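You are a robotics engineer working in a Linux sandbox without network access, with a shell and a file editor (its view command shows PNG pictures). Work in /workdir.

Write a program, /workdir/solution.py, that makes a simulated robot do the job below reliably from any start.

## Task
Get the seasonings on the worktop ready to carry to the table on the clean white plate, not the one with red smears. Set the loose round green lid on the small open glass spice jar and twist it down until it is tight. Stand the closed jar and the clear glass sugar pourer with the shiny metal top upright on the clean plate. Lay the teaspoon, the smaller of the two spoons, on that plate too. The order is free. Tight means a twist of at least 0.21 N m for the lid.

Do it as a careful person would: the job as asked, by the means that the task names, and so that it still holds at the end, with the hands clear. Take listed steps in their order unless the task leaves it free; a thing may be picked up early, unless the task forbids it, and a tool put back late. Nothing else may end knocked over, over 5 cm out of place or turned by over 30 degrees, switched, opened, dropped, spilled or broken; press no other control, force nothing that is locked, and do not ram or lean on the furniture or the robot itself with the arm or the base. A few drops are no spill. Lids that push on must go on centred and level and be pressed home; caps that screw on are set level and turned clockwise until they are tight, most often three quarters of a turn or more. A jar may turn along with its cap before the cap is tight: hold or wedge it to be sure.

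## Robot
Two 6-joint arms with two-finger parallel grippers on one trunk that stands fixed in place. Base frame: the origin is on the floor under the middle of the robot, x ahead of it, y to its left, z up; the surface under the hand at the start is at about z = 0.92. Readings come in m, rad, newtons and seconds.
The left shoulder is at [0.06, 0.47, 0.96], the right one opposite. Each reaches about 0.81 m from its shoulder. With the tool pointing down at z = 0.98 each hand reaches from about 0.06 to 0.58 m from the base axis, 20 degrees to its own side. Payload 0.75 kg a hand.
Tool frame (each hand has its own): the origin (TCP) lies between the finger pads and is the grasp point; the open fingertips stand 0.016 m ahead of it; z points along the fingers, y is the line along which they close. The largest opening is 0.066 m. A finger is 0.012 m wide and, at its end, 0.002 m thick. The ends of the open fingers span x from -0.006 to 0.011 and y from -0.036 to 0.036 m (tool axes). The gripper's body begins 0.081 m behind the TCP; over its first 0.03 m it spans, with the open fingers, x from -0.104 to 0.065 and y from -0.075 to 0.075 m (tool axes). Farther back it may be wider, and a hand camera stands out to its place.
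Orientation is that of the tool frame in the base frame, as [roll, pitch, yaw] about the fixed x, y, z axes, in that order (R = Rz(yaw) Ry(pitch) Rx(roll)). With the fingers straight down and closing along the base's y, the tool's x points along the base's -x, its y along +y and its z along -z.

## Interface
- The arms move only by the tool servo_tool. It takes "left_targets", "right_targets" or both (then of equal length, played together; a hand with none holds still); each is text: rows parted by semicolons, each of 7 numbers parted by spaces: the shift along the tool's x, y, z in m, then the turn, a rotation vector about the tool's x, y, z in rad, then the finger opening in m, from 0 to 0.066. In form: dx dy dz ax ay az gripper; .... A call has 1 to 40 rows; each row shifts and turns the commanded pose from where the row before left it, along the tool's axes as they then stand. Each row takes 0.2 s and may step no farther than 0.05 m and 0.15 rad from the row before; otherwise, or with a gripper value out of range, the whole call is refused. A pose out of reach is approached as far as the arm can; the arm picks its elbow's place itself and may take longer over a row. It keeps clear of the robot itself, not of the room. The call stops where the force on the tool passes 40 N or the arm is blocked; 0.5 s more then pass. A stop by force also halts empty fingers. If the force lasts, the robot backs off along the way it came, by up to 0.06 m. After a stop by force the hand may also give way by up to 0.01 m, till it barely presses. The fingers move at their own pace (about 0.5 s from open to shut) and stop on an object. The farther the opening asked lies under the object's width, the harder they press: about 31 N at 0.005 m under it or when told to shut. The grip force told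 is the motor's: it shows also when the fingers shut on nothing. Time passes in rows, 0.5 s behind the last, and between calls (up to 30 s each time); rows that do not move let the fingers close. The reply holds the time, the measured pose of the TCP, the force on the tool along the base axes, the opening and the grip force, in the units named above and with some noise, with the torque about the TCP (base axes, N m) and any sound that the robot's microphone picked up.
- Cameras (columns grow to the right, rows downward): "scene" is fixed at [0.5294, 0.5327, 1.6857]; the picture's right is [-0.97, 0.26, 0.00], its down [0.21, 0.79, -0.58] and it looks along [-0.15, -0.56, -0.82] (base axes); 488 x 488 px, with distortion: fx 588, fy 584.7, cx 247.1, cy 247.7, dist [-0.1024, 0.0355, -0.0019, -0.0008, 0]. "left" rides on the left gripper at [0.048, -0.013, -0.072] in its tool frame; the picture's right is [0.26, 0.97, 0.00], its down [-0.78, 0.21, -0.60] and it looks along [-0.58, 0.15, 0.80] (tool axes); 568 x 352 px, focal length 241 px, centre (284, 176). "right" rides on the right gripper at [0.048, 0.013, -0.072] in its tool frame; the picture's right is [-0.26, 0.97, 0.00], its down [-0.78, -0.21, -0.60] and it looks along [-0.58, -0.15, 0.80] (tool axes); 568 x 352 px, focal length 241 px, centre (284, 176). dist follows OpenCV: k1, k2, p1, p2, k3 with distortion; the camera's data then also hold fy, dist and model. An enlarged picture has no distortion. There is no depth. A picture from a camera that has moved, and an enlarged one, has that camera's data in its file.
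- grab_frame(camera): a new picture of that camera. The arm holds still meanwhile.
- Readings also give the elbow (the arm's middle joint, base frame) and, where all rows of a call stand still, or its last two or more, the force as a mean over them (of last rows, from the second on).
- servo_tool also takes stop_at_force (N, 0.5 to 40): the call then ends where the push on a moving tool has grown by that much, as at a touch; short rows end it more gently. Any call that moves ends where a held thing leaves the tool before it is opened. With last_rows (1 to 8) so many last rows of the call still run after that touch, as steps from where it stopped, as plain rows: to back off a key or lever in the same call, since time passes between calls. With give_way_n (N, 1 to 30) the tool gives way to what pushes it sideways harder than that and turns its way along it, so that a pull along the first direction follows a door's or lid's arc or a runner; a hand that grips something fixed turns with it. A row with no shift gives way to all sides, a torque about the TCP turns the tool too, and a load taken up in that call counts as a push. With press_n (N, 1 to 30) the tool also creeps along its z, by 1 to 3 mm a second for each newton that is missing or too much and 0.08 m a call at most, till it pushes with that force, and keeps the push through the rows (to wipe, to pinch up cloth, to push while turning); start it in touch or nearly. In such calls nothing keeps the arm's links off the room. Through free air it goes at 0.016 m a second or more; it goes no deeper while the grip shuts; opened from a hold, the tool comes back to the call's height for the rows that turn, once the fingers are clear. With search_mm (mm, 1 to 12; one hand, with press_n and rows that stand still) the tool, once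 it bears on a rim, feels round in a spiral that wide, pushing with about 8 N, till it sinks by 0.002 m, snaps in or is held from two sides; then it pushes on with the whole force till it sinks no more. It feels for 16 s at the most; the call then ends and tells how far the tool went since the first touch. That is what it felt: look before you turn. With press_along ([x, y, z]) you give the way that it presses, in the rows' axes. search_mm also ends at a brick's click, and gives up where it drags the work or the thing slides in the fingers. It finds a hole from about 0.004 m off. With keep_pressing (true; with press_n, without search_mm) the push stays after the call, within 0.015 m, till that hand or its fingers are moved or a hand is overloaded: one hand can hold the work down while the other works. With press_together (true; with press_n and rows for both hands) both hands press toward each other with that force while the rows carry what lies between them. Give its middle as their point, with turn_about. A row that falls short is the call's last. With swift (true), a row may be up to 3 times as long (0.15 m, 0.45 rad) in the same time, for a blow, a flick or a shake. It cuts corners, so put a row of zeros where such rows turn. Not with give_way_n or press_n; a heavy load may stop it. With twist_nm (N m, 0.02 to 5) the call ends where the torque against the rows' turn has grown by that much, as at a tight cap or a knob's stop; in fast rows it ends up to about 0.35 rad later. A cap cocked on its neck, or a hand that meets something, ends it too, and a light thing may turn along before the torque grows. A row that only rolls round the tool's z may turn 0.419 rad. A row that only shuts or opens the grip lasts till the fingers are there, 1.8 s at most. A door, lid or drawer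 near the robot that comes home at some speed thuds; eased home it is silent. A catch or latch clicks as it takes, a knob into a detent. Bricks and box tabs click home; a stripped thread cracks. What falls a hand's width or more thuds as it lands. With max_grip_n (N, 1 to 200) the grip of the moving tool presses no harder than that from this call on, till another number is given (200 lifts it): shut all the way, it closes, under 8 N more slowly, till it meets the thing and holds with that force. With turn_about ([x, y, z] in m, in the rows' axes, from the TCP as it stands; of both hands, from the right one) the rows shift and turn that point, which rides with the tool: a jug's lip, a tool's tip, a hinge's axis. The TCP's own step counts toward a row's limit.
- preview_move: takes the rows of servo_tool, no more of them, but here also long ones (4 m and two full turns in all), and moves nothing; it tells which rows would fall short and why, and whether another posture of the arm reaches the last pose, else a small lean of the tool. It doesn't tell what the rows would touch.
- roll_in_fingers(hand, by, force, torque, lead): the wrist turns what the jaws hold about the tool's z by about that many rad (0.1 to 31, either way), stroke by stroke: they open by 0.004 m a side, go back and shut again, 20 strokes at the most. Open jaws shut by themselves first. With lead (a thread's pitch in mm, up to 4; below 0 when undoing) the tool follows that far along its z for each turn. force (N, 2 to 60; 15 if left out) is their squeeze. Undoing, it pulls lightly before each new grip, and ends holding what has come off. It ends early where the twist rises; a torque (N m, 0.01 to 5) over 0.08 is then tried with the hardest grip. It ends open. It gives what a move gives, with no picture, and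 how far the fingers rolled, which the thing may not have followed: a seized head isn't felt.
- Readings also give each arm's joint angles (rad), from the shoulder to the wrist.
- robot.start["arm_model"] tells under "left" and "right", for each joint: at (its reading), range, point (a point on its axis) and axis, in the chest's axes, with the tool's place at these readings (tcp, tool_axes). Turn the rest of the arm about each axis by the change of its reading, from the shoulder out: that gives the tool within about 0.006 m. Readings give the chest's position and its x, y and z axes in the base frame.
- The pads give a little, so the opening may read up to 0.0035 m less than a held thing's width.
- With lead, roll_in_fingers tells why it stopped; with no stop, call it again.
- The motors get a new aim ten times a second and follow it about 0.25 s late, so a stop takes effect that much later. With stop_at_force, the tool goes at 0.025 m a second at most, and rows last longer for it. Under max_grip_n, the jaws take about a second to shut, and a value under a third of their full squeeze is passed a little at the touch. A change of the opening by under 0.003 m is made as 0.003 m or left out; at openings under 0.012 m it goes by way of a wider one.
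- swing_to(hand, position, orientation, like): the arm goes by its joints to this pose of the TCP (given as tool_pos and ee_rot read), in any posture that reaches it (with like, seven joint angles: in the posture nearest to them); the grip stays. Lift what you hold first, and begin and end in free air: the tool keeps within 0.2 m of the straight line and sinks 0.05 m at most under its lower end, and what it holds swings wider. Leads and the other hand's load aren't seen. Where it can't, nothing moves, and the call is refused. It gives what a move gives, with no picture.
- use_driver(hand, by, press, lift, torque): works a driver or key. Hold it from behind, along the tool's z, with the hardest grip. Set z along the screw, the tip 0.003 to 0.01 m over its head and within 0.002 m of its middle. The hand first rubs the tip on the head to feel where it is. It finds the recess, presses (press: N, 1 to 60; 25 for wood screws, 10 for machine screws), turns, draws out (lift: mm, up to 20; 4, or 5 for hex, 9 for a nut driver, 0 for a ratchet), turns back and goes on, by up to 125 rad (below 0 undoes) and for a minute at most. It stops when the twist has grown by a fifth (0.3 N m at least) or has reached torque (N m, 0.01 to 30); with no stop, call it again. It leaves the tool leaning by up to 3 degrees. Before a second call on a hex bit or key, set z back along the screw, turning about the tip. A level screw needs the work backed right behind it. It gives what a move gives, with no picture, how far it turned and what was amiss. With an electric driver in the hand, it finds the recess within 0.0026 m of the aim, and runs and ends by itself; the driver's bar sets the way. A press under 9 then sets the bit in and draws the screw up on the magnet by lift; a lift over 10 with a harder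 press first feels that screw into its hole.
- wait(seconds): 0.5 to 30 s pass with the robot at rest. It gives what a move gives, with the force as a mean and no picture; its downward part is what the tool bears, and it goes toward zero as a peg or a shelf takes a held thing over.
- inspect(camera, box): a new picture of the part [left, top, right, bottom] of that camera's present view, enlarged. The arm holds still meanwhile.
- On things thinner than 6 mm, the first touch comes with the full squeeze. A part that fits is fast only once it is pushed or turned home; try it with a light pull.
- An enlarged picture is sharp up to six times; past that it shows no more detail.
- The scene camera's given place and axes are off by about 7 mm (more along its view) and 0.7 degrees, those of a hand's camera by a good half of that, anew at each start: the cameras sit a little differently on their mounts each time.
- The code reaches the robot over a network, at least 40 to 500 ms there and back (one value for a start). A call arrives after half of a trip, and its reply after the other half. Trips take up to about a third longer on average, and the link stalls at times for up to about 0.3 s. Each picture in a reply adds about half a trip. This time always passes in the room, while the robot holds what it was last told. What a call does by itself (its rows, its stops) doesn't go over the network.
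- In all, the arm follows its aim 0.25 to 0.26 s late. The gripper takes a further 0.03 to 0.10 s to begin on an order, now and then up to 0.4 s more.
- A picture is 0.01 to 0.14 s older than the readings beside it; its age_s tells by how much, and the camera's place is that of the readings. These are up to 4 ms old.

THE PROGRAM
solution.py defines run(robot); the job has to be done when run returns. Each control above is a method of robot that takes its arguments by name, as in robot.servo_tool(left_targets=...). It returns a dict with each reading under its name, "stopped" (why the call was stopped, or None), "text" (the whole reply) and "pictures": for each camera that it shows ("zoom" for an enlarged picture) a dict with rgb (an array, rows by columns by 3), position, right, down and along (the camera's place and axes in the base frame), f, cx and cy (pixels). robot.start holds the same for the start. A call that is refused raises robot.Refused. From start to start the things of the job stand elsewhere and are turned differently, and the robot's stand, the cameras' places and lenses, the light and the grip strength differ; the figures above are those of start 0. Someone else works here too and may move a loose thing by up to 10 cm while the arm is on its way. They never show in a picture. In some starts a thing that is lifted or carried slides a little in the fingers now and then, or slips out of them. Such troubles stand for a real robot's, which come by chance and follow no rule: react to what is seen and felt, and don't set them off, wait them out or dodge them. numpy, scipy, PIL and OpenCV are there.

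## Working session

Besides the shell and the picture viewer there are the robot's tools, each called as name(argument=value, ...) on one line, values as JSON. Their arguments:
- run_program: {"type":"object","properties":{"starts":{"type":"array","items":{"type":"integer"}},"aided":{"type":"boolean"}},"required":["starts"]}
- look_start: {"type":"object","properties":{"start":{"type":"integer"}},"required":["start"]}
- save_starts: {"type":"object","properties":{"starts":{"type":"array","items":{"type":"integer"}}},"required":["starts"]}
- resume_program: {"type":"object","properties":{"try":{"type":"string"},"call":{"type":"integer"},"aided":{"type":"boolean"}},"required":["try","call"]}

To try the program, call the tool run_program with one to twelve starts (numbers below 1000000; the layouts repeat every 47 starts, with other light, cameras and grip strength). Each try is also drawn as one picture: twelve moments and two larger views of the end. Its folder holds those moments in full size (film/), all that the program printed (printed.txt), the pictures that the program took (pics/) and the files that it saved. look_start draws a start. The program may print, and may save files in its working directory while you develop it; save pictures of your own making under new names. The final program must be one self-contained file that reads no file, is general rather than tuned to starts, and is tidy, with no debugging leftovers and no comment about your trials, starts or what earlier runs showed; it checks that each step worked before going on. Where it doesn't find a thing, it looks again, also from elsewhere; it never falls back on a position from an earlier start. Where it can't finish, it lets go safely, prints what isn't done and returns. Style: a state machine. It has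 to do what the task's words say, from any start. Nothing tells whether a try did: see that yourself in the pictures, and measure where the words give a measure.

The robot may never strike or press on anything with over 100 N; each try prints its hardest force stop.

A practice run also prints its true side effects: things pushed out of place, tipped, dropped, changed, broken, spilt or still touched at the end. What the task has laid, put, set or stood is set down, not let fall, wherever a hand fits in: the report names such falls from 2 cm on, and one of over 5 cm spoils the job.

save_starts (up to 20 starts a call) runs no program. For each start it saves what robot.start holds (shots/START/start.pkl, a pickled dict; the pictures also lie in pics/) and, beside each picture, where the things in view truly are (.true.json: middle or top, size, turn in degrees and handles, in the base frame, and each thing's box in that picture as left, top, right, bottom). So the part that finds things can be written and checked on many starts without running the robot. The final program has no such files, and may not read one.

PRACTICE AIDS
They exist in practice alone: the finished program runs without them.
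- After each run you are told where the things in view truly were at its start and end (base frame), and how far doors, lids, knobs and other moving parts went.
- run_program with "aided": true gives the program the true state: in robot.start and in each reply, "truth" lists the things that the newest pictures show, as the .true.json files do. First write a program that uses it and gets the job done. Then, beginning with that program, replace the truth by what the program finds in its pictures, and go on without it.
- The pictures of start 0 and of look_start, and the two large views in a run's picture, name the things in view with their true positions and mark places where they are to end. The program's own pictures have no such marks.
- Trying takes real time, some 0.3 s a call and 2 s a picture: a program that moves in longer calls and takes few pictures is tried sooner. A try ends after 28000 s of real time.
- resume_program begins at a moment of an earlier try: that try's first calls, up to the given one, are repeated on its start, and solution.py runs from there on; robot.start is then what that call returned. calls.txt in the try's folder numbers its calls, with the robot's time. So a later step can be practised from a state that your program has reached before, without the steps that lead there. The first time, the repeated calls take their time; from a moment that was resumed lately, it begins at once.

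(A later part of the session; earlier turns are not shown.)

```bash
cd /workdir; cat src/d_find.py src/e_plan.py
```

```text
# ---------------------------------------------------------------- finding the things

# The things as parts: colour, share in the score, and shape (of round parts: radius, lowest and highest point).
PARTS = {
    "plate": [("white", 1.0, (0.1, 0.02, 0.02))],
    "lid": [("green", 1.0, (0.0193, 0.0, 0.018))],
    "jar": [("jar", 0.45, (0.0205, 0.002, 0.068)), ("olive", 0.15, (0.0195, 0.054, 0.068)),
            ("busy", 0.4, (0.0175, 0.08, 0.1))],
    "closed jar": [("jar", 0.15, (0.0205, 0.002, 0.067)), ("olive", 0.35, (0.0195, 0.053, 0.067)),
                   ("green", 0.5, (0.0193, 0.086, 0.104))],
    "pourer": [("grey", 0.6, (0.031, 0.0025, 0.0285)), ("busy", 0.4, (0.033, 0.001, 0.0275))],
    "spoon": [("grey", 0.57, "handle"), ("grey", 0.43, "bowl")],
}
# The teaspoon from the end of its handle to the tip of its bowl: place along it, half width, height.
SPOON = np.array([[-0.065, 0.0045, 0.002], [-0.053, 0.0045, 0.0025], [-0.04, 0.004, 0.004], [-0.027, 0.0037, 0.006],
                  [-0.014, 0.0032, 0.009], [-0.001, 0.0026, 0.0115], [0.012, 0.002, 0.013], [0.028, 0.008, 0.01],
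                  [0.037, 0.013, 0.009], [0.047, 0.0145, 0.009], [0.057, 0.013, 0.009], [0.066, 0.008, 0.009]])
SPOON_PARTS = {"handle": slice(0, 7), "bowl": slice(7, 12)}
# A colour that each thing shows, whichever way it is seen, at a height over its middle.
CUES = {"plate": ("white", 0.01), "lid": ("green", 0.009), "jar": ("olive", 0.062), "pourer": ("grey", 0.018),
        "closed jar": ("green", 0.096), "spoon": ("grey", 0.009)}
SURE = {"plate": 0.4, "lid": 0.4, "jar": 0.28, "pourer": 0.34, "spoon": 0.25}
SEARCH = Sheet(0.004, y=(-0.5, 0.5))


def round_outline(radius, low, high, places, eye, gap):
    """Points just inside and just outside the outline of upright cylinders, as an eye sees them."""
    offset = eye[:2] - places[:, :2]
    limit = np.arccos(np.minimum(radius / np.linalg.norm(offset, axis=1, keepdims=True), 1))
    count, levels = (15, 0) if high == low else (7, 2 if high - low < radius else 4)
    arc = np.linspace(-0.9, 0.9, count)
    front, back = arc * limit, np.pi + arc * (np.pi - limit)
    angles = np.c_[front, back if eye[2] > high else front, np.tile([-1, 1], levels) * limit]
    angles += np.arctan2(offset[:, 1:], offset[:, :1])
    heights = np.r_[[low] * count, [high] * count, np.repeat(np.linspace(low, high, levels + 2)[1:-1], 2)]
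    lift = np.r_[[-0.6] * count, [0.6] * count, [0] * 2 * levels] * (high > low)
    return [np.stack([places[:, :1] + (radius + g) * np.cos(angles), places[:, 1:2] + (radius + g) * np.sin(angles),
                      np.broadcast_to(heights + g * lift, angles.shape)], -1) for g in (-gap, gap)]


def spoon_outline(part, places, gap):
    """Points just inside and just outside the outline of the spoon's handle or bowl."""
    rows, tip = SPOON[SPOON_PARTS[part]], (-0.069 if part == "handle" else 0.07)
    c, s, sides = np.cos(places[:, 2:]), np.sin(places[:, 2:]), []
    for g in (-gap, gap):
        half = np.maximum(rows[:, 1] + g, 0)
        along, across = np.r_[rows[:, 0], rows[:, 0], [tip + np.sign(tip) * g] * 2], np.r_[half, -half, 0.001, -0.001]
        heights = np.interp(along, SPOON[:, 0], SPOON[:, 2])
        sides.append(np.stack([places[:, :1] + c * along - s * across, places[:, 1:2] + s * along + c * across,
                               np.broadcast_to(heights, (len(places), len(heights)))], -1))
    return sides


def match(name, places, views, gap, floor=0.0):
    """How well a thing's outline fits the pictures at each place (x, y, turn), and how much of it they show."""
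    base, weights = (TABLE + floor) * UP, np.array([part[1] for part in PARTS[name]])
    total, seen = np.zeros((2, len(weights), len(places)))
    for k, (colour, _, shape) in enumerate(PARTS[name]):
        outline = spoon_outline(shape, places, gap) if name == "spoon" else None
        for view in views:
            inner, outer = (view.project(points + base)
                            for points in outline or round_outline(*shape, places, view.eye - base, gap))
            distance = np.linalg.norm(view.eye - base - places * [1, 1, 0], axis=1)
            shown = sample(view.clear, inner) * sample(view.clear, outer)
            shown *= np.minimum(0.001 * view.lens[0, 0] / distance[:, None], 1.7) ** 2
            step = sample(view.showing(colour, floor), inner) - sample(view.showing(colour, floor), outer)
            total[k] += (shown * step).mean(1)
            seen[k] += shown.mean(1)
    return weights @ (total / (seen + 0.1)), weights @ seen


def refine(name, place, views, floor=0.0):
    turns = (-1, 0, 1) if name == "spoon" else (0,)
    moves = np.array(list(itertools.product((-1, 0, 1), (-1, 0, 1), turns))) * [1, 1, 20]
    for step, gap in ((0.003, 0.005), (0.0015, 0.003), (0.0007, 0.002), (0.0003, 0.0015)):
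        for _ in range(5):
            best = moves[match(name, place + step * moves, views, gap, floor)[0].argmax()]
            place = place + step * best
            if not best.any():
                break
    return place


def find(name, views, near, within, floor=0.0):
    """Up to three places (x, y, turn) where a thing might be, no farther than `within` from a point."""
    colour, height = CUES[name]
    seen = sum(v.from_above(v.clear, SEARCH, floor + height) for v in views)
    cue = sum(v.from_above(v.showing(colour, floor) * v.clear, SEARCH, floor + height) for v in views) / (seen + 0.2)
    if name == "plate":
        cue = cv2.blur(cue * np.minimum(seen, 1), (31, 31)) / (cv2.blur(np.minimum(seen, 1), (31, 31)) + 0.1)
    cells = cue > 0.4
    if name == "spoon":
        spots = blur(cue, 2) - blur(cue, 5)
        cells = (spots > 0.1) & (spots == ndimage.maximum_filter(spots, 3))
    places = SEARCH.place(np.argwhere(cells)) * [1, 1, 0]
    if name == "spoon":
        # The cue marks the bowl; try the handle all round it.
        turns = np.arange(0, 2 * np.pi, 0.07)
        places = (places[:, None] + np.c_[-0.047 * np.cos(turns), -0.047 * np.sin(turns), turns]).reshape(-1, 3)
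    places = places[np.linalg.norm(places[:, :2] - near[:2], axis=1) < within]
    found = []
    scores = match(name, places, views, 0.006, floor)[0] if len(places) else np.zeros(0)
    while len(found) < 3 and len(places):
        found.append(places[scores.argmax()])
        others = np.linalg.norm(places[:, :2] - found[-1][:2], axis=1) > 0.025
        places, scores = places[others], scores[others]
    return found


def fit_lid(place, views, floors):
    """The score, place and height of the lid's lower edge that suit the pictures best, for a lid near a place."""
    places = place + 0.001 * np.array(list(itertools.product(range(-7, 8), range(-7, 8), [0])))
    unlikely = (np.linalg.norm(places - place, axis=1) / 0.025) ** 2
    scores = np.array([match("lid", places, views, 0.0017, floor)[0] - unlikely for floor in floors])
    weights = np.exp((scores - scores.max()) / 0.02)
    weights /= weights.sum()
    return scores.max(), weights.sum(0) @ places, weights.sum(1) @ floors


def find_neck(place, view):
    """The place of the jar's neck, corrected across a level view: the rings of its thread mirror about its axis."""
    across = np.cross(place - view.eye, UP)
    across *= 0.00025 / np.linalg.norm(across)
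    light = np.log(blur(view.rgb[..., 1].astype(np.float32), 0.8) + 4)
    edges = blur(np.minimum(np.hypot(*np.gradient(light)), 0.19), 0.7)
    points = place + np.arange(-96, 97)[:, None] * across + (TABLE + np.arange(0.084, 0.112, 0.0005))[:, None, None] * UP
    windows = np.lib.stride_tricks.sliding_window_view(sample(edges, view.project(points)), 169, axis=1)
    windows = windows - windows.mean(2, keepdims=True)
    return place + (((windows * windows[..., ::-1]).sum((0, 2)) / (windows ** 2).sum((0, 2))).argmax() - 12) * across


# ---------------------------------------------------------------- the scene

# Round things as stacks of cylinders: radius, top.
BODIES = {"plate": [(0.1, 0.02)], "lid": [(0.0193, 0.018)], "jar": [(0.0215, 0.083), (0.0193, 0.104)],
          "pourer": [(0.034, 0.1), (0.024, 0.117), (0.0135, 0.135)]}
LOW_THINGS = ("plate", "lid", "spoon")
PLATE_PROFILE = ([0.062, 0.1, 0.101], [0.006, 0.02, 0.0])
# Clutter counts as tall, but for the shallow blue dish.
CLUTTER_TOPS = np.array([0.1, 0.036])
LID_SEAT = 0.089


def cylinders(name, frame):
    """A thing with its foot in this pose, as upright cylinders: x, y, radius, top."""
    if name == "spoon":
        along = apply(frame, SPOON[:, :1] * [1, 0, 0])
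        return np.c_[along[:, :2], SPOON[:, 1] + 0.002, along[:, 2] + SPOON[:, 2] + 0.002]
    return np.array([[*frame[:2, 3], radius, frame[2, 3] + top] for radius, top in BODIES[name]])


def skin(name, frame):
    """Points all round a thing, from its foot to its top."""
    ring = np.array([heading(a) for a in np.linspace(0, 2 * np.pi, 4 if name == "spoon" else 16, endpoint=False)])
    return np.concatenate([[x, y, z] + radius * ring for x, y, radius, top in cylinders(name, frame)
                           for z in (frame[2, 3], top)])


class Scene:
    """Where the things of the job are, and what else stands on the worktop."""

    def __init__(self):
        self.places, self.capped = {}, False
        self.edge = 0.25
        self.crowding = np.zeros(SEARCH.shape + (2,), np.float32)

    def chart(self, views):
        """Takes whatever isn't bare wood, nor a thing of the job, for clutter."""
        views = [view.without([skin(name, self.frame(name)) for name in self.places]) for view in views]
        seen = sum(v.from_above(v.clear, SEARCH) for v in views)
        wood = sum(v.from_above(v.clear * v.colours["wood"], SEARCH) for v in views)
        rows = wood.sum(1) / (seen.sum(1) + 1)
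        front = max(range(8, 50), key=lambda i: rows[i:i + 6].min() - rows[i - 3:i].min())
        self.edge = SEARCH.place([front, 0])[0]
        taken = (wood < 0.7 * seen) & (seen > 1.5)
        taken[:front + 3] = False
        for x, y, radius, _ in self.solids():
            taken &= np.linalg.norm(SEARCH.points()[..., :2] - [x, y], axis=2) > radius + 0.015
        taken = ndimage.binary_opening(taken, np.ones((3, 3)))
        blue = sum(v.from_above(v.clear * v.colours["blue"], SEARCH, 0.022) for v in views) > 0.4 * seen + 0.5
        blue = ndimage.binary_closing(ndimage.binary_opening(blue, np.ones((2, 2))), np.ones((13, 13)))
        shallow = ndimage.distance_transform_edt(~blue) < 4.5
        tall = ndimage.binary_opening(taken & ~shallow, np.ones((3, 3)))
        for k, cells in enumerate((tall, taken)):
            self.crowding[..., k] = np.maximum(0.2 - SEARCH.step * (ndimage.distance_transform_edt(~cells) - 1), 0)

    def looks(self, name):
        return "closed jar" if name == "jar" and self.capped else name

    def off_plate_centre(self, place):
        return np.linalg.norm(place[..., :2] - self.places["plate"][:2], axis=-1)

    def on_plate(self, name):
        """Whether the spoon lies within the plate's rim, or a round thing stands on its flat middle."""
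        if name not in self.places or "plate" not in self.places:
            return False
        parts = cylinders(name, self.frame(name))
        limit = 0.102 if name == "spoon" else PLATE_PROFILE[0][0] + 0.55 * parts[0, 2]
        return (self.off_plate_centre(parts) + parts[:, 2]).max() < limit

    def shift(self, name, place):
        """Notes a thing's new place; the plate takes along what is on it."""
        if name == "plate":
            for other in list(filter(self.on_plate, self.places)):
                self.places[other] = self.places[other] + place - self.places["plate"]
        self.places[name] = place

    def floor(self, name, place):
        """How high over the worktop a thing's foot rests at a place."""
        if name == "plate" or "plate" not in self.places:
            return 0.0
        if name == "spoon":
            feet = self.off_plate_centre(place + np.outer([-0.065, 0.047], heading(place[2])))
        else:
            feet = abs(self.off_plate_centre(place) + np.array([-1, 1]) * BODIES[name][0][0])
        return np.interp(feet, *PLATE_PROFILE).mean()

    def frame(self, name, place=None):
        place = self.places[name] if place is None else place
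        return pose([place[0], place[1], TABLE + self.floor(name, place)], rot_z(place[2]))

    def solids(self, skip=()):
        return np.concatenate([cylinders(name, self.frame(name)) for name in self.places if name not in skip]
                              + [[[0, 0, 0, 0]]])

    def gap(self, points, solids):
        """The least distance from points to these cylinders or to the clutter."""
        points = points.reshape(-1, 3)
        points = points[points[:, 2] < TABLE + 0.2]
        if not len(points):
            return 0.1
        side = np.c_[np.hypot(points[:, :1] - solids[:, 0], points[:, 1:2] - solids[:, 1]) - solids[:, 2],
                     0.2 - sample(self.crowding, SEARCH.cells(points)[:, ::-1])]
        over = points[:, 2:] - np.r_[solids[:, 3], TABLE + CLUTTER_TOPS]
        return np.hypot(np.maximum(side, 0), np.maximum(over, 0)).min()


# ---------------------------------------------------------------- planning

def box_points(spans):
    axes = [np.linspace(low, high, int((high - low) / 0.022) + 2) for low, high in spans]
    return np.array(list(itertools.product(*axes)))


HAND_POINTS = np.concatenate([box_points(box) for box in HAND_BOXES])


def finger_points(opening):
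    return np.array([[x, side * (opening / 2 + y), 0.016 - back] for back in np.linspace(0, 0.08, 8) for side in (-1, 1)
                     for x in (-0.001 - 0.16 * back, 0.01 + 0.33 * back) for y in (0, 0.002 + 0.42 * back)])


def hold(point, pad, pitch, tilt=0.0, turn=0.0):
    """The tool's pose, in a thing's own axes, that brings a point between the pads to a point of the thing."""
    axes = rot([tilt, 0, 0]) @ tool_axes(turn, pitch)
    return pose(np.array(point) - axes @ pad, axes)


# The ways to hold each thing, with a cost for the less safe ones.
HOLDS = {
    "spoon": [(hold([-0.003, 0, 0.0105 + 0.03 * tilt ** 2], [0.0045, 0, 0.009], pitch, tilt, turn), pitch + 60 * tilt ** 2)
              for pitch in (0, 0.25, 0.5, 0.7) for tilt in (0, -0.15, 0.15, -0.3, 0.3) for turn in (0, np.pi)],
    "lid": [(hold([0, 0, 0.011], [0.0045, 0, 0.007], pitch), pitch) for pitch in (0, 0.25, 0.5, 0.65)],
    "jar": [(hold([0, 0, height], [0.0045, 0, 0.004], pitch), abs(pitch - 0.75))
            for height, pitch in ((0.07, 0.25), (0.064, 0.5), (0.06, 0.75), (0.06, 0.9), (0.06, 1.05), (0.064, 1.25))],
    "pourer": [(hold([0, 0, 0.1245 + min(0.012 / np.cos(pitch), 0.0075 / np.sin(pitch))], [0.0045, 0, 0.004], pitch),
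                abs(pitch - 0.8)) for pitch in (0.5, 0.65, 0.8, 0.95, 1.1, 1.25, 1.4)],
}
CAP_HOLD = hold([0, 0, 0.005], [0, 0, 0.016], 0.0)
STEADY_HOLD = hold([0, 0, 0.068], [0.0045, 0, 0.006], 1.5)
OPENINGS = {"spoon": 0.026, "lid": 0.054, "jar": OPEN, "pourer": 0.056}
LIFT = 0.016
TOO_COSTLY = 25.0
RELAY_REACH = {"spoon": 0.56, "jar": 0.66, "pourer": 0.66}


def risk(gap):
    return np.exp((0.01 - gap) / 0.005) if gap > 0.002 else np.inf


def strain(arm, tool):
    """A cost for poses near the end of an arm's reach or with its forearm rolled far."""
    q = arm.solve(tool, 0.02)
    return np.inf if q is None else 0.25 * q[3] ** 2 + 0.02 * q[5] ** 2 + np.exp((0.74 - q[2]) / 0.1)


def above(arm, tool):
    """A pose over this one, and nearer to the shoulder if need be, with all of the hand higher than the things."""
    lowest = apply(tool, np.r_[HAND_POINTS, finger_points(OPEN)])[:, 2].min()
    for back in np.arange(0, 0.25, 0.02):
        high = shifted(tool, max(TABLE + 0.17 - lowest, 0) * UP - back * heading(arm.azimuth(tool[:3, 3])))
        if arm.solve(high, 0.04) is not None:
            return high
    return None


def stand_off(tool):
    """The pose from which the hand has its last look at a thing, and to which it first withdraws."""
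    return shifted(tool, 0.015 * UP - 0.045 * tool[:3, 2])


def between(a, b, count):
    step = difference(b, a)
    return [pose(a[:3, 3] + s * step[:3], rot(s * step[3:]) @ a[:3, :3]) for s in np.linspace(0, 1, count)]


class Move:
    """A plan to carry a thing: the arm, its hold, the two places, and the tool's poses on the way."""

    def __init__(self, cost, name=None, arm=None, grasp=None, start=None, goal=None, way=None):
        self.cost, self.name, self.arm, self.grasp = cost, name, arm, grasp
        self.start, self.goal, self.way = start, goal, way


class Planner:
    """Picks grasps and ways that keep a hand, and what it carries, clear of all else."""

    def __init__(self, scene, name):
        self.scene, self.name = scene, name
        self.others, self.tall = scene.solids([name]), scene.solids((name,) + LOW_THINGS)
        self.low = scene.solids([name, "jar", "pourer"])
        self.loose = scene.solids([name, "plate"])
        self.fingers = finger_points(OPENINGS[name])

    def hand_gap(self, tools, on_plate=False):
        body = np.array([apply(tool, HAND_POINTS) for tool in tools])
        fingers = np.array([apply(tool, self.fingers) for tool in tools])
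        return min(self.scene.gap(body, self.others), body[..., 2].min() - TABLE + 0.005,
                   self.scene.gap(fingers, self.loose if on_plate else self.others))

    def reach_cost(self, arm, place, grasp, bound=np.inf):
        """The cost of bringing the open hand down to a thing at a place, or up from it."""
        frame = self.scene.frame(self.name, place)
        tool = frame @ grasp
        cost = max(strain(arm, tool), strain(arm, shifted(tool, LIFT * UP)))
        if cost < bound:
            near = stand_off(tool)
            high = above(arm, near)
            if high is None or arm.solve(near) is None:
                return np.inf
            tools = between(tool, near, 4)[:-1] + between(near, high, 5)
            cost += risk(self.hand_gap(tools, frame[2, 3] > TABLE))
        return cost

    def turned(self, arm, place, grasp):
        """A place with each turn that is worth trying: round things can be taken from any side."""
        if self.name == "spoon":
            return [place]
        wide = 2.0 if grasp[2, 2] < -0.99 else 1.0
        return [np.r_[place[:2], arm.azimuth(place) + turn] for turn in wide * np.linspace(-1, 1, 9)]

    def best_reaches(self, arm, goals, grasp, count):
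        """The cheapest few of (cost, place) for reaching the goals with a grasp."""
        best = []
        for place, extra in sorted(goals, key=lambda goal: goal[1]):
            bound = best[-1][0] if len(best) == count else TOO_COSTLY
            if extra > bound:
                break
            options = [(extra + self.reach_cost(arm, p, grasp, bound - extra), p) for p in self.turned(arm, place, grasp)]
            best = sorted(best + [min(options, key=lambda o: o[0])], key=lambda o: o[0])[:count]
        return [option for option in best if option[0] < TOO_COSTLY]

    def carry(self, arm, start, goal, grasp, bend):
        """A low way, bent sideways by `bend`, for carrying the thing: its cost and the tool's poses."""
        line = goal[:2] - start[:2]
        length = np.linalg.norm(line) + 1e-6
        lean = np.arctan2(-grasp[1, 0], -grasp[0, 0])
        turns = [wrap(p[2] + lean - arm.azimuth(p)) for p in (start, goal)]
        shares = np.linspace(0, 1, int(max(length / 0.015, abs(turns[1] - turns[0]) / 0.2)) + 2)
        route = (start[:2] + np.outer(shares, line)
                 + np.outer(bend * np.sin(np.pi * shares), [-line[1], line[0]]) / length)
        frames = [pose([*xy, TABLE], rot_z(arm.azimuth(xy) + turn - lean))
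                  for xy, turn in zip(route, np.interp(shares, [0, 1], turns))]
        skins = np.array([skin(self.name, frame) for frame in frames])
        over = np.hypot(skins[..., :1] - self.low[:, 0], skins[..., 1:2] - self.low[:, 1]).min(1) < self.low[:, 2] + 0.012
        ground = np.where(over, self.low[:, 3] - TABLE, 0).max(1)
        heights = LIFT + (ground - 0.6 * np.linalg.norm(route[:, None] - route, axis=2)).max(1)
        heights = np.maximum(heights, 0.03 * (self.name in LOW_THINGS))
        way = [shifted(frame, height * UP) @ grasp for frame, height in zip(frames, heights)]
        cost = max(strain(arm, tool) for tool in way) + length + 4 * abs(bend)
        cost += 30 * max(self.scene.edge + 0.03 - route[:, 0].min(), 0)
        if cost < np.inf:
            cost += risk(min(self.hand_gap(way), self.scene.gap(skins + heights[:, None, None] * UP, self.tall)))
        return cost, way

    def deliver(self, arm, start, grasp, ends, cost=0.0, bound=TOO_COSTLY):
        """The best move of a thing that is held at `start` to one of the ends (cost, place)."""
        best = Move(bound)
        for put_cost, goal in ends:
            for bend in (0, 0.03, -0.03, 0.06, -0.06, 0.1, -0.1, 0.15, -0.15):
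                if cost + put_cost + 4 * abs(bend) < best.cost:
                    carry_cost, way = self.carry(arm, start, goal, grasp, bend)
                    if cost + put_cost + carry_cost < best.cost:
                        best = Move(cost + put_cost + carry_cost, self.name, arm, grasp, start, goal, way)
        return best

    def picks(self, arms, holds):
        """All that can take the thing where it is, as (cost, arm, number of the hold, place), the cheapest first."""
        picks = [(extra + self.reach_cost(arm, place, grasp), arm, k, place)
                 for arm in arms for k, (grasp, extra) in enumerate(holds)
                 for place in self.turned(arm, self.scene.places[self.name], grasp)]
        return sorted((pick for pick in picks if pick[0] < TOO_COSTLY), key=lambda pick: pick[0])

    def move(self, arms, goals, bound=TOO_COSTLY):
        """The best move of the thing to one of the goals (place, cost); its arm is None if there is none."""
        best, ends, holds = Move(bound), {}, HOLDS[self.name]
        least = min([extra for _, extra in goals], default=np.inf)
        for cost, arm, k, place in self.picks(arms, holds)[:30]:
            if cost + least < best.cost:
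                if (arm, k) not in ends:
                    ends[arm, k] = self.best_reaches(arm, goals, holds[k][0], 3)
                move = self.deliver(arm, place, holds[k][0], ends[arm, k], cost, best.cost)
                best = move if move.arm else best
        return best


def plate_goals(scene, name):
    """Places on the plate for a thing, with costs, that leave room for those still to come."""
    centre = scene.places["plate"] * [1, 1, 0]
    if name == "spoon":
        # Its bowl points to the jar's side, as the jar is the slimmer neighbour.
        return [(centre + 0.047 * heading(np.pi + side) + (side + turn) * UP, abs(side - 0.2) + 0.6 * (turn < 0))
                for side in np.linspace(-0.8, 1.0, 10) for turn in (np.pi / 2, -np.pi / 2)]
    spots = {}
    for thing in ("jar", "pourer"):
        radius = BODIES[thing][0][0]
        places = np.array([centre + (reach - radius) * heading(a) for reach in (0.05, 0.055, 0.06, 0.065)
                           for a in np.linspace(0, 2 * np.pi, 24, endpoint=False)])
        solids = scene.solids(["plate", "jar", "pourer"] if name == "jar" else ["plate", "pourer"])
        gaps = (np.linalg.norm(places[:, None, :2] - solids[:, :2], axis=2) - solids[:, 2]).min(1) - radius
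        slope = np.maximum(scene.off_plate_centre(places) + radius + 0.007 - PLATE_PROFILE[0][0], 0) / radius
        spots[thing] = places, np.array([risk(gap + 0.002) for gap in gaps]) + 6 * slope ** 2
    places, costs = spots[name]
    if name == "jar":
        others, other_costs = spots["pourer"]
        gaps = np.linalg.norm(places[:, None] - others, axis=2) - BODIES["jar"][0][0] - BODIES["pourer"][0][0]
        other_costs = other_costs + 25 * np.linalg.norm(others[:, :2] - scene.places["pourer"][:2], axis=1)
        costs = costs + (np.vectorize(risk, otypes=[float])(gaps) + other_costs - other_costs.min()).min(1)
    return [(place, cost) for place, cost in zip(places, costs) if cost < costs.min() + 2]


def free_spots(scene, name):
    """Places on the bare worktop for a thing, with a cost for near neighbours and for the worktop's edge."""
    spots, solids = [], scene.solids([name])
    turns = np.arange(12) * np.pi / 6 if name == "spoon" else [0.0]
    for x, y, turn in itertools.product(scene.edge + np.arange(0.05, 0.28, 0.025), np.arange(-0.35, 0.16, 0.025), turns):
        parts = cylinders(name, pose([x, y, TABLE], rot_z(turn)))
        gap = scene.gap(np.insert(parts[:, :2], 2, TABLE, 1), solids) - parts[:, 2].max()
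        if gap > 0.015 and parts[:, 0].min() > scene.edge + 0.005:
            spots.append((np.array([x, y, turn]), 0.02 / gap + 0.04 / (x - scene.edge)))
    return spots


def steady_cost(scene, left, place):
    """The cost of the left hand's level hold on the jar at a place, and the tool's pose for it."""
    tool = scene.frame("jar", np.r_[place[:2], left.azimuth(place)]) @ STEADY_HOLD
    if strain(left, tool) == np.inf:
        return np.inf, tool
    near = stand_off(tool)
    tools = between(tool, near, 3) + between(near, shifted(near, 0.15 * UP), 6)
    points = np.array([apply(t, np.r_[HAND_POINTS, finger_points(OPEN)]) for t in tools])
    return strain(left, tool) + risk(scene.gap(points, scene.solids(["jar"]))), tool


def work_cost(scene, left, right, place):
    """How well a place suits the jar while the left hand steadies it and the right one screws the lid on."""
    top = pose([place[0], place[1], TABLE + LID_SEAT], rot_z(right.azimuth(place))) @ CAP_HOLD
    cost = strain(right, shifted(top, 0.03 * UP))
    if cost < np.inf:
        solids = scene.solids(["jar"])
        sweep = np.array([apply(top @ pose(axes=rot_z(a)), finger_points(OPEN)) for a in np.linspace(0, np.pi, 7)])
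        cost += risk(scene.gap(sweep, solids) - 0.005) + steady_cost(scene, left, place)[0]
        if "lid" in scene.places:
            to_lid = (scene.places["lid"] - place) * [1, 1, 0]
            cost += risk(np.linalg.norm(to_lid) - 0.07) + risk(0.03 + to_lid @ heading(left.azimuth(place)))
        cost += strain(left, scene.frame("jar", np.r_[place[:2], left.azimuth(place)]) @ HOLDS["jar"][3][0])
    return cost + 0.04 / max(place[0] - scene.edge, 0.001)


def work_spots(scene, left, right):
    return [(place, cost + work_cost(scene, left, right, place)) for place, cost in free_spots(scene, "jar")]


def relay_spots(scene, left, name):
    """Free places from which the left hand can take a thing more easily than from where it is."""
    def effort(place):
        askew = abs(np.sin(place[2] - left.azimuth(place))) if name == "spoon" else 0.0
        return np.exp((left.reach(place) - RELAY_REACH[name]) / 0.05) * (1 + askew) + askew

    limit = min(effort(scene.places[name]) - 1, 8)
    return [(place, cost + effort(place)) for place, cost in free_spots(scene, name) if effort(place) < limit]


def spots_apart(scene, left, right, name, neighbour, least):
    """Free places for a thing at least so far from its neighbour, with a cost if they hinder the closing of the jar."""
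    later, spots = copy.deepcopy(scene), []
    del later.places[name], later.places[neighbour]
    bench = min(work_spots(later, left, right), key=lambda spot: spot[1])[0]
    for place, cost in free_spots(scene, name):
        distance = np.linalg.norm((place - scene.places[neighbour])[:2])
        if distance > least:
            later.places[name] = place
            hindrance = min(work_cost(later, left, right, place), 2) if name == "jar" else work_cost(later, left, right, bench)
            spots.append((place, cost + 0.2 / distance + (0 if scene.capped else min(hindrance, 10))))
    return spots


def lid_spots(scene, right):
    """Free places to the right of the jar where the right hand can take the lid from straight above."""
    return [(place, cost + 5 * abs(right.reach(place) - 0.42)) for place, cost in free_spots(scene, "lid")
            if right.reach(place) < 0.52 and place[1] < min(scene.places["jar"][1] - 0.1, -0.2)]
```

```bash
cd /workdir; cat src/a_kin.py src/b_arm.py
```

```text
"""Puts the teaspoon, the sugar pourer and the closed spice jar on the clean plate.

The arms calibrate themselves on the grain of the worktop, find the things by their shapes
and colours in the hand cameras, and work through the job as a state machine (class Job).
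Lengths are in m, angles in rad; poses are 4 x 4 matrices in the base frame.
"""
import collections
import contextlib
import copy
import itertools

import cv2
import numpy as np
from scipy import ndimage
from scipy.spatial.transform import Rotation

TABLE = 0.92
OPEN = 0.066
SHOULDER = {"left": np.array([0.06, 0.47, 0.96]), "right": np.array([0.06, -0.47, 0.96])}
UPPER_ARM, FOREARM, HAND, ELBOW_SET = 0.30594, 0.3, 0.1997, 0.1974
JOINT_LOW = np.array([-2.5, -1.7, 0.33, -2.0, -1.7, -2.93])
JOINT_HIGH = np.array([2.5, 1.25, 2.9, 2.0, 2.12, 2.93])
UP = np.array([0.0, 0.0, 1.0])


# ---------------------------------------------------------------- geometry

def rot_y(a):
    c, s = np.cos(a), np.sin(a)
    return np.array([[c, 0, s], [0, 1, 0], [-s, 0, c]])


def rot_z(a):
    c, s = np.cos(a), np.sin(a)
    return np.array([[c, -s, 0], [s, c, 0], [0, 0, 1]])


def rot(vector):
    return cv2.Rodrigues(np.asarray(vector, float))[0]


def rotvec(matrix):
    return Rotation.from_matrix(matrix).as_rotvec()


def pose(position=(0, 0, 0), axes=np.eye(3)):
    out = np.eye(4)
    out[:3, :3], out[:3, 3] = axes, position
    return out


def apply(frame, points):
    return np.asarray(points) @ frame[:3, :3].T + frame[:3, 3]


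def shifted(frame, shift):
    return pose(frame[:3, 3] + shift, frame[:3, :3])


def difference(a, b):
    """Shift and turn that lead from pose b to pose a, in base axes."""
    return np.r_[a[:3, 3] - b[:3, 3], rotvec(a[:3, :3] @ b[:3, :3].T)]


def wrap(angle):
    return (angle + np.pi) % (2 * np.pi) - np.pi


def heading(angle):
    return np.array([np.cos(angle), np.sin(angle), 0.0])


def tool_axes(azimuth, pitch, roll=0.0):
    """Fingers straight down at pitch 0, level toward the azimuth at pitch pi / 2."""
    return rot_z(azimuth) @ rot_y(np.pi - pitch) @ rot_z(roll)


def forward(side, q):
    waist = rot_z(q[0])
    fore = waist @ rot_y(q[1] + q[2])
    axes = fore @ rot_z(q[3]) @ rot_y(q[4]) @ rot_z(q[5])
    upper = waist @ rot_y(q[1] + ELBOW_SET)
    return pose(SHOULDER[side] + UPPER_ARM * upper[:, 2] + FOREARM * fore[:, 2] + HAND * axes[:, 2], axes)


def inverse(side, frame):
    """Joint angles for a tool pose, with the forearm rolled least; None if it is too far."""
    wrist = frame[:3, 3] - HAND * frame[:3, 2] - SHOULDER[side]
    cosine = (wrist @ wrist - UPPER_ARM ** 2 - FOREARM ** 2) / (2 * UPPER_ARM * FOREARM)
    if abs(cosine) > 1:
        return None
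    bend = np.arccos(cosine)
    waist = np.arctan2(wrist[1], wrist[0])
    upper = (np.arctan2(np.hypot(*wrist[:2]), wrist[2])
             - np.arctan2(FOREARM * np.sin(bend), UPPER_ARM + FOREARM * cosine))
    m = (rot_z(waist) @ rot_y(upper + bend)).T @ frame[:3, :3]
    s = 1 if m[0, 2] >= 0 else -1
    return np.array([waist, upper - ELBOW_SET, bend + ELBOW_SET, np.arctan2(s * m[1, 2], s * m[0, 2]),
                     s * np.arccos(np.clip(m[2, 2], -1, 1)), np.arctan2(s * m[2, 1], -s * m[2, 0])])


def jacobian(function, x):
    base = function(x)
    return np.array([difference(function(x + 1e-5 * e), base) / 1e-5 for e in np.eye(len(x))]).T


# ---------------------------------------------------------------- arms

# What calibration finds for an arm: joint offsets, shift and turn of the camera on its mount,
# shift of the fingers on the wrist, shift and tilt of the arm's foot.
ERROR_SPREAD = np.array([0.012] * 3 + [0.045] * 3 + [0.004] * 3 + [0.005] * 3 + [0.001] * 3
                        + [0.004, 0.004, 0.002, 0.003, 0.003])
# How far a joint's command runs ahead of it when it turns forward and backward: a part from
# friction alone (rad) and a part that grows with the weight it bears (rad per N m).
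LAG_FORWARD = np.array([[0.002, 0.006, 0.006, 0, 0.001, 0], [0, -0.0019, -0.0008, 0, -0.007, 0]])
LAG_BACKWARD = np.array([[-0.002, -0.016, 0.0, 0, -0.007, 0], [0, -0.0042, -0.0022, 0, -0.009, 0]])
LEAST_TURN = np.array([0.001, 0.004, 0.001, 0, 0.001, 0])
# The hand behind its fingers as boxes in tool axes: finger rail, camera, housing, wrist.
HAND_BOXES = [((-0.03, 0.03), (-0.075, 0.075), (-0.111, -0.07)), ((0.02, 0.066), (-0.035, 0.035), (-0.1, -0.058)),
              ((-0.104, -0.03), (-0.03, 0.03), (-0.135, -0.085)), ((-0.035, 0.035), (-0.04, 0.04), (-0.24, -0.111))]
HAND_CORNERS = np.array([(0, 0.033, 0.016), (0, -0.033, 0.016)] + [c for b in HAND_BOXES for c in itertools.product(*b)])
FINGER_HULL = np.array([[0.01, 0, 0.016], [-0.001, 0, 0.016], [0.01, 0.002, 0.016], [0.029, 0, -0.042],
                        [0.029, 0.015, -0.042], [0.024, 0.035, -0.046], [-0.016, 0, -0.065], [-0.012, 0.06, -0.055]])


class SceneCamera:
    """The fixed camera, treated like one on a hand that never moves."""

    side, joints, width = "scene", None, 0.0
    spread = np.array([1e-6] * 6 + [0.008] * 3 + [0.012] * 3 + [1e-6] * 8)

    def __init__(self):
        self.errors = np.zeros(len(self.spread))
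        self.wood, self.plain_view = [0.44, -0.04, 5.0], None

    @staticmethod
    def tool_at(joints, errors=None):
        return np.eye(4)


class Arm:
    """One arm, steered in true poses: it allows for its own errors and for the friction in its joints."""

    spread = ERROR_SPREAD

    def __init__(self, robot, side):
        self.robot, self.side = robot, side
        self.errors = np.zeros(len(ERROR_SPREAD))
        self.grip, self.load = OPEN, 0.0
        self.wood, self.plain_view = [0.44, -0.04, 5.0], None
        self.note(robot.start)
        self.aim, self.adrift = self.joints, True

    def note(self, reply):
        self.reply = reply
        self.width = reply[self.side + "_gripper_width"]
        q = np.delete(reply[self.side + "_joint angles"], 2) * ([-1, 1, 1, -1, 1, -1] if self.side == "left" else 1)
        slopes = jacobian(lambda x: forward(self.side, x), q)[:3]
        self.joints = q + np.linalg.pinv(slopes) @ (reply[self.side + "_tool_pos"] - forward(self.side, q)[:3, 3])

    def foot(self, errors):
        tilt = rot([errors[18], errors[19], 0])
        return pose(errors[15:18] + SHOULDER[self.side] - tilt @ SHOULDER[self.side], tilt)

    def tool_at(self, joints, errors=None):
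        errors = self.errors if errors is None else errors
        return self.foot(errors) @ forward(self.side, joints + errors[:6]) @ pose(errors[12:15])

    @property
    def tool(self):
        return self.tool_at(self.joints)

    def finger_hulls(self):
        return [apply(self.tool, (FINGER_HULL + [0, self.width / 2, 0]) * [1, side, 1]) for side in (-1, 1)]

    def body_hulls(self):
        """Corners of the hand's parts, the forearm and the upper arm."""
        cube = 0.04 * np.array(list(itertools.product((-1, 1), repeat=3)))
        wrist, elbow = apply(self.tool, [0, 0, -HAND]), np.array(self.reply[self.side + "_elbow"])
        return ([apply(self.tool, list(itertools.product(*box))) for box in HAND_BOXES]
                + [np.r_[wrist + cube, elbow + 1.5 * cube], np.r_[elbow + 1.5 * cube, SHOULDER[self.side] + 2 * cube]])

    def azimuth(self, point):
        return np.arctan2(*(point[:2] - SHOULDER[self.side][:2])[::-1])

    def reach(self, point):
        return np.linalg.norm(point[:2] - SHOULDER[self.side][:2])

    def solve(self, target, margin=0.0):
        """The joint readings at which the tool truly has this pose, or None if it is out of reach."""
        frame = np.linalg.inv(self.foot(self.errors)) @ target @ pose(-self.errors[12:15])
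        q = inverse(self.side, frame)
        if q is not None and abs(q[4]) < 0.35:
            # The wrist is nearly straight: keep the hand in the arm's plane, or the forearm would flip.
            turn = wrap(self.azimuth(frame[:3, 3]) - np.arctan2(frame[1, 2], frame[0, 2]))
            q = inverse(self.side, pose(frame[:3, 3], rot_z(turn) @ frame[:3, :3])) if abs(turn) < 0.06 else None
        if q is None:
            return None
        q = q - self.errors[:6]
        return q if np.all(q > JOINT_LOW + margin) and np.all(q < JOINT_HIGH - margin) else None

    def lag(self, q, ways):
        """How far the commands must run ahead before the joints follow, each going its way."""
        arms = np.sin([q[1] + ELBOW_SET, q[1] + q[2], q[1] + q[2] + q[4]])
        shares = arms * (np.array([6.4, 3.8, 0.7]) + 9.8 * self.load * np.array([UPPER_ARM, FOREARM, HAND]))
        torque = np.array([0, shares.sum(), shares[1:].sum(), 0, shares[2], 0])
        return np.where(ways > 0, LAG_FORWARD[0] + LAG_FORWARD[1] * torque, LAG_BACKWARD[0] + LAG_BACKWARD[1] * torque)

    def send(self, aims):
        """Plays joint commands as rows of servo_tool; tells whether all of them ran."""
        rows, frame = [], forward(self.side, self.aim)
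        for a, b in zip([self.aim] + aims, aims):
            step = difference(forward(self.side, b), forward(self.side, a))
            parts = int(max(np.linalg.norm(step[:3]) / 0.046, np.linalg.norm(step[3:]) / 0.142)) + 1
            for k in range(1, parts + 1):
                target = forward(self.side, a + (b - a) * k / parts)
                row = np.linalg.inv(frame) @ target
                rows.append(" ".join(f"{v:.6f}" for v in (*row[:3, 3], *rotvec(row[:3, :3]), self.grip)))
                frame = target
        self.aim = aims[-1]
        for k in range(0, len(rows), 40):
            self.note(self.robot.servo_tool(**{self.side + "_targets": "; ".join(rows[k:k + 40])}))
            if self.reply["stopped"] or "out of reach" in self.reply["text"]:
                self.aim, self.adrift = self.joints, True
                return False
        return True

    def lead(self, path):
        """The commands that lead the joints along a path of readings, each ahead by its lag."""
        lead, turned, aims = self.aim - self.joints, self.joints, []
        for q in path:
            moving = abs(q - turned) >= LEAST_TURN
            lead = np.where(moving, self.lag(q, np.sign(q - turned)), lead)
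            turned = np.where(moving, q, turned)
            aims.append(turned + lead)
        return aims

    def follow(self, path):
        """Follows a path of readings, taking it up again after a stop that the posture explains: the servo falls
        short at a straight wrist, and friction reads as a large force at a straight elbow."""
        for _ in range(6):
            if self.send(self.lead(path)):
                return True
            if self.reply["stopped"] and not ("force" in self.reply["stopped"] and self.joints[2] < 0.9):
                break
            self.anchor()
            path = path[np.argmin([np.linalg.norm(difference(self.tool_at(q), self.tool)) for q in path]):]
        return False

    def swing(self, target):
        """Goes to a pose joint by joint, for long ways high over the things."""
        start, end = self.joints, self.solve(target)
        step = difference(target, self.tool)
        count = max(np.linalg.norm(step[:3]) / 0.028, np.linalg.norm(step[3:]) / 0.1, abs(end - start).max() / 0.1)
        for rise in np.arange(0, 0.4, 0.04):
            path = [start + s * (end - start) - [0, rise * np.sin(np.pi * s), 0, 0, 0, 0] for s in ease(count)]
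            heights = [apply(self.tool_at(q), HAND_CORNERS)[:, 2].min() for q in path]
            if min(heights) > min(heights[0], heights[-1]) - 0.008:
                break
        return self.follow(path)

    def glide(self, targets, pace):
        """Goes through poses in straight lines, by `pace` a row."""
        corners = [self.tool] + list(targets)
        steps = [difference(b, a) for a, b in zip(corners, corners[1:])]
        marks = np.cumsum([0] + [max(np.linalg.norm(s[:3]), 0.15 * np.linalg.norm(s[3:]), 1e-6) for s in steps])
        path = []
        for s in ease(marks[-1] / pace):
            k = min(np.searchsorted(marks, s * marks[-1]), len(steps)) - 1
            part = steps[k] * (s * marks[-1] - marks[k]) / (marks[k + 1] - marks[k])
            path.append(self.solve(pose(corners[k][:3, 3] + part[:3], rot(part[3:]) @ corners[k][:3, :3]), -0.05))
        return self.follow([q for q in path if q is not None] or [self.joints])

    def settle(self, target, within=0.0013):
        """Corrects what friction has left over; the sticky shoulder is moved only if it must be."""
        weights = np.array([1 / 0.0003] * 3 + [1 / 0.005] * 3)
        for near in within * np.array([1, 1, 1.2, 1.5, 1.9, 2.3, 2.7, 3]):
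            miss = difference(target, self.tool)
            if np.linalg.norm(miss[:3]) < near and np.linalg.norm(miss[3:]) < 12 * near:
                break
            slopes = jacobian(self.tool_at, self.joints) * weights[:, None]
            for shoulder in (1 / 0.01, 1e5):
                damping = np.diag([10, shoulder, 10, 50, 10, 10]) ** 2
                change = np.linalg.solve(slopes.T @ slopes + damping, slopes.T @ (miss * weights))
                if abs(change[1]) > 0.004:
                    break
            ways = np.sign(change)
            slack = np.maximum(ways * (self.joints + self.lag(self.joints, ways) - self.aim) - LEAST_TURN / 2, 0)
            aim = self.aim + np.where(abs(change) >= LEAST_TURN, change + 0.8 * ways * slack * (LEAST_TURN > 0), 0)
            if not self.send([aim, aim]):
                break
        return np.linalg.norm(difference(target, self.tool)[:3])

    def anchor(self):
        """Ties the command to the arm's present place, if a call has left it unknown."""
        if not self.adrift:
            return
        here = forward(self.side, self.joints)
        with contextlib.suppress(self.robot.Refused):
            self.note(self.robot.swing_to(hand=self.side, position=here[:3, 3].tolist(),
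                                          orientation=Rotation.from_matrix(here[:3, :3]).as_euler("xyz").tolist(),
                                          like=list(self.reply[self.side + "_joint angles"])))
            self.aim, self.adrift = self.joints if inverse(self.side, here) is None else inverse(self.side, here), False

    def roll(self, angle):
        """Turns the wrist alone; gives the torque that it then meets."""
        self.send([self.aim + [0, 0, 0, 0, 0, angle]])
        return -self.tool[:3, 2] @ self.reply[self.side + "_torque"]

    def seek(self):
        """Presses what the hand holds down on a rim and feels round till it sinks; gives how far it sank."""
        rows = "; ".join([f"0 0 0 0 0 0 {self.grip}"] * 5)
        self.note(self.robot.servo_tool(**{self.side + "_targets": rows}, press_n=8, search_mm=5))
        self.aim, self.adrift = self.joints, True
        return -self.reply.get(f"the {self.side} tool went since the first touch", [0, 0, 0])[2]

    def set_grip(self, opening):
        self.grip = float(np.clip(opening, 0, OPEN))
        self.send([self.aim] * 2)


def ease(count):
    """Shares of a way that start and end gently, about `count` steps' worth."""
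    t = np.linspace(0, 1, int(1.3 * count) + 3)[1:]
    return t - 0.8 * np.sin(2 * np.pi * t) / (2 * np.pi)
```

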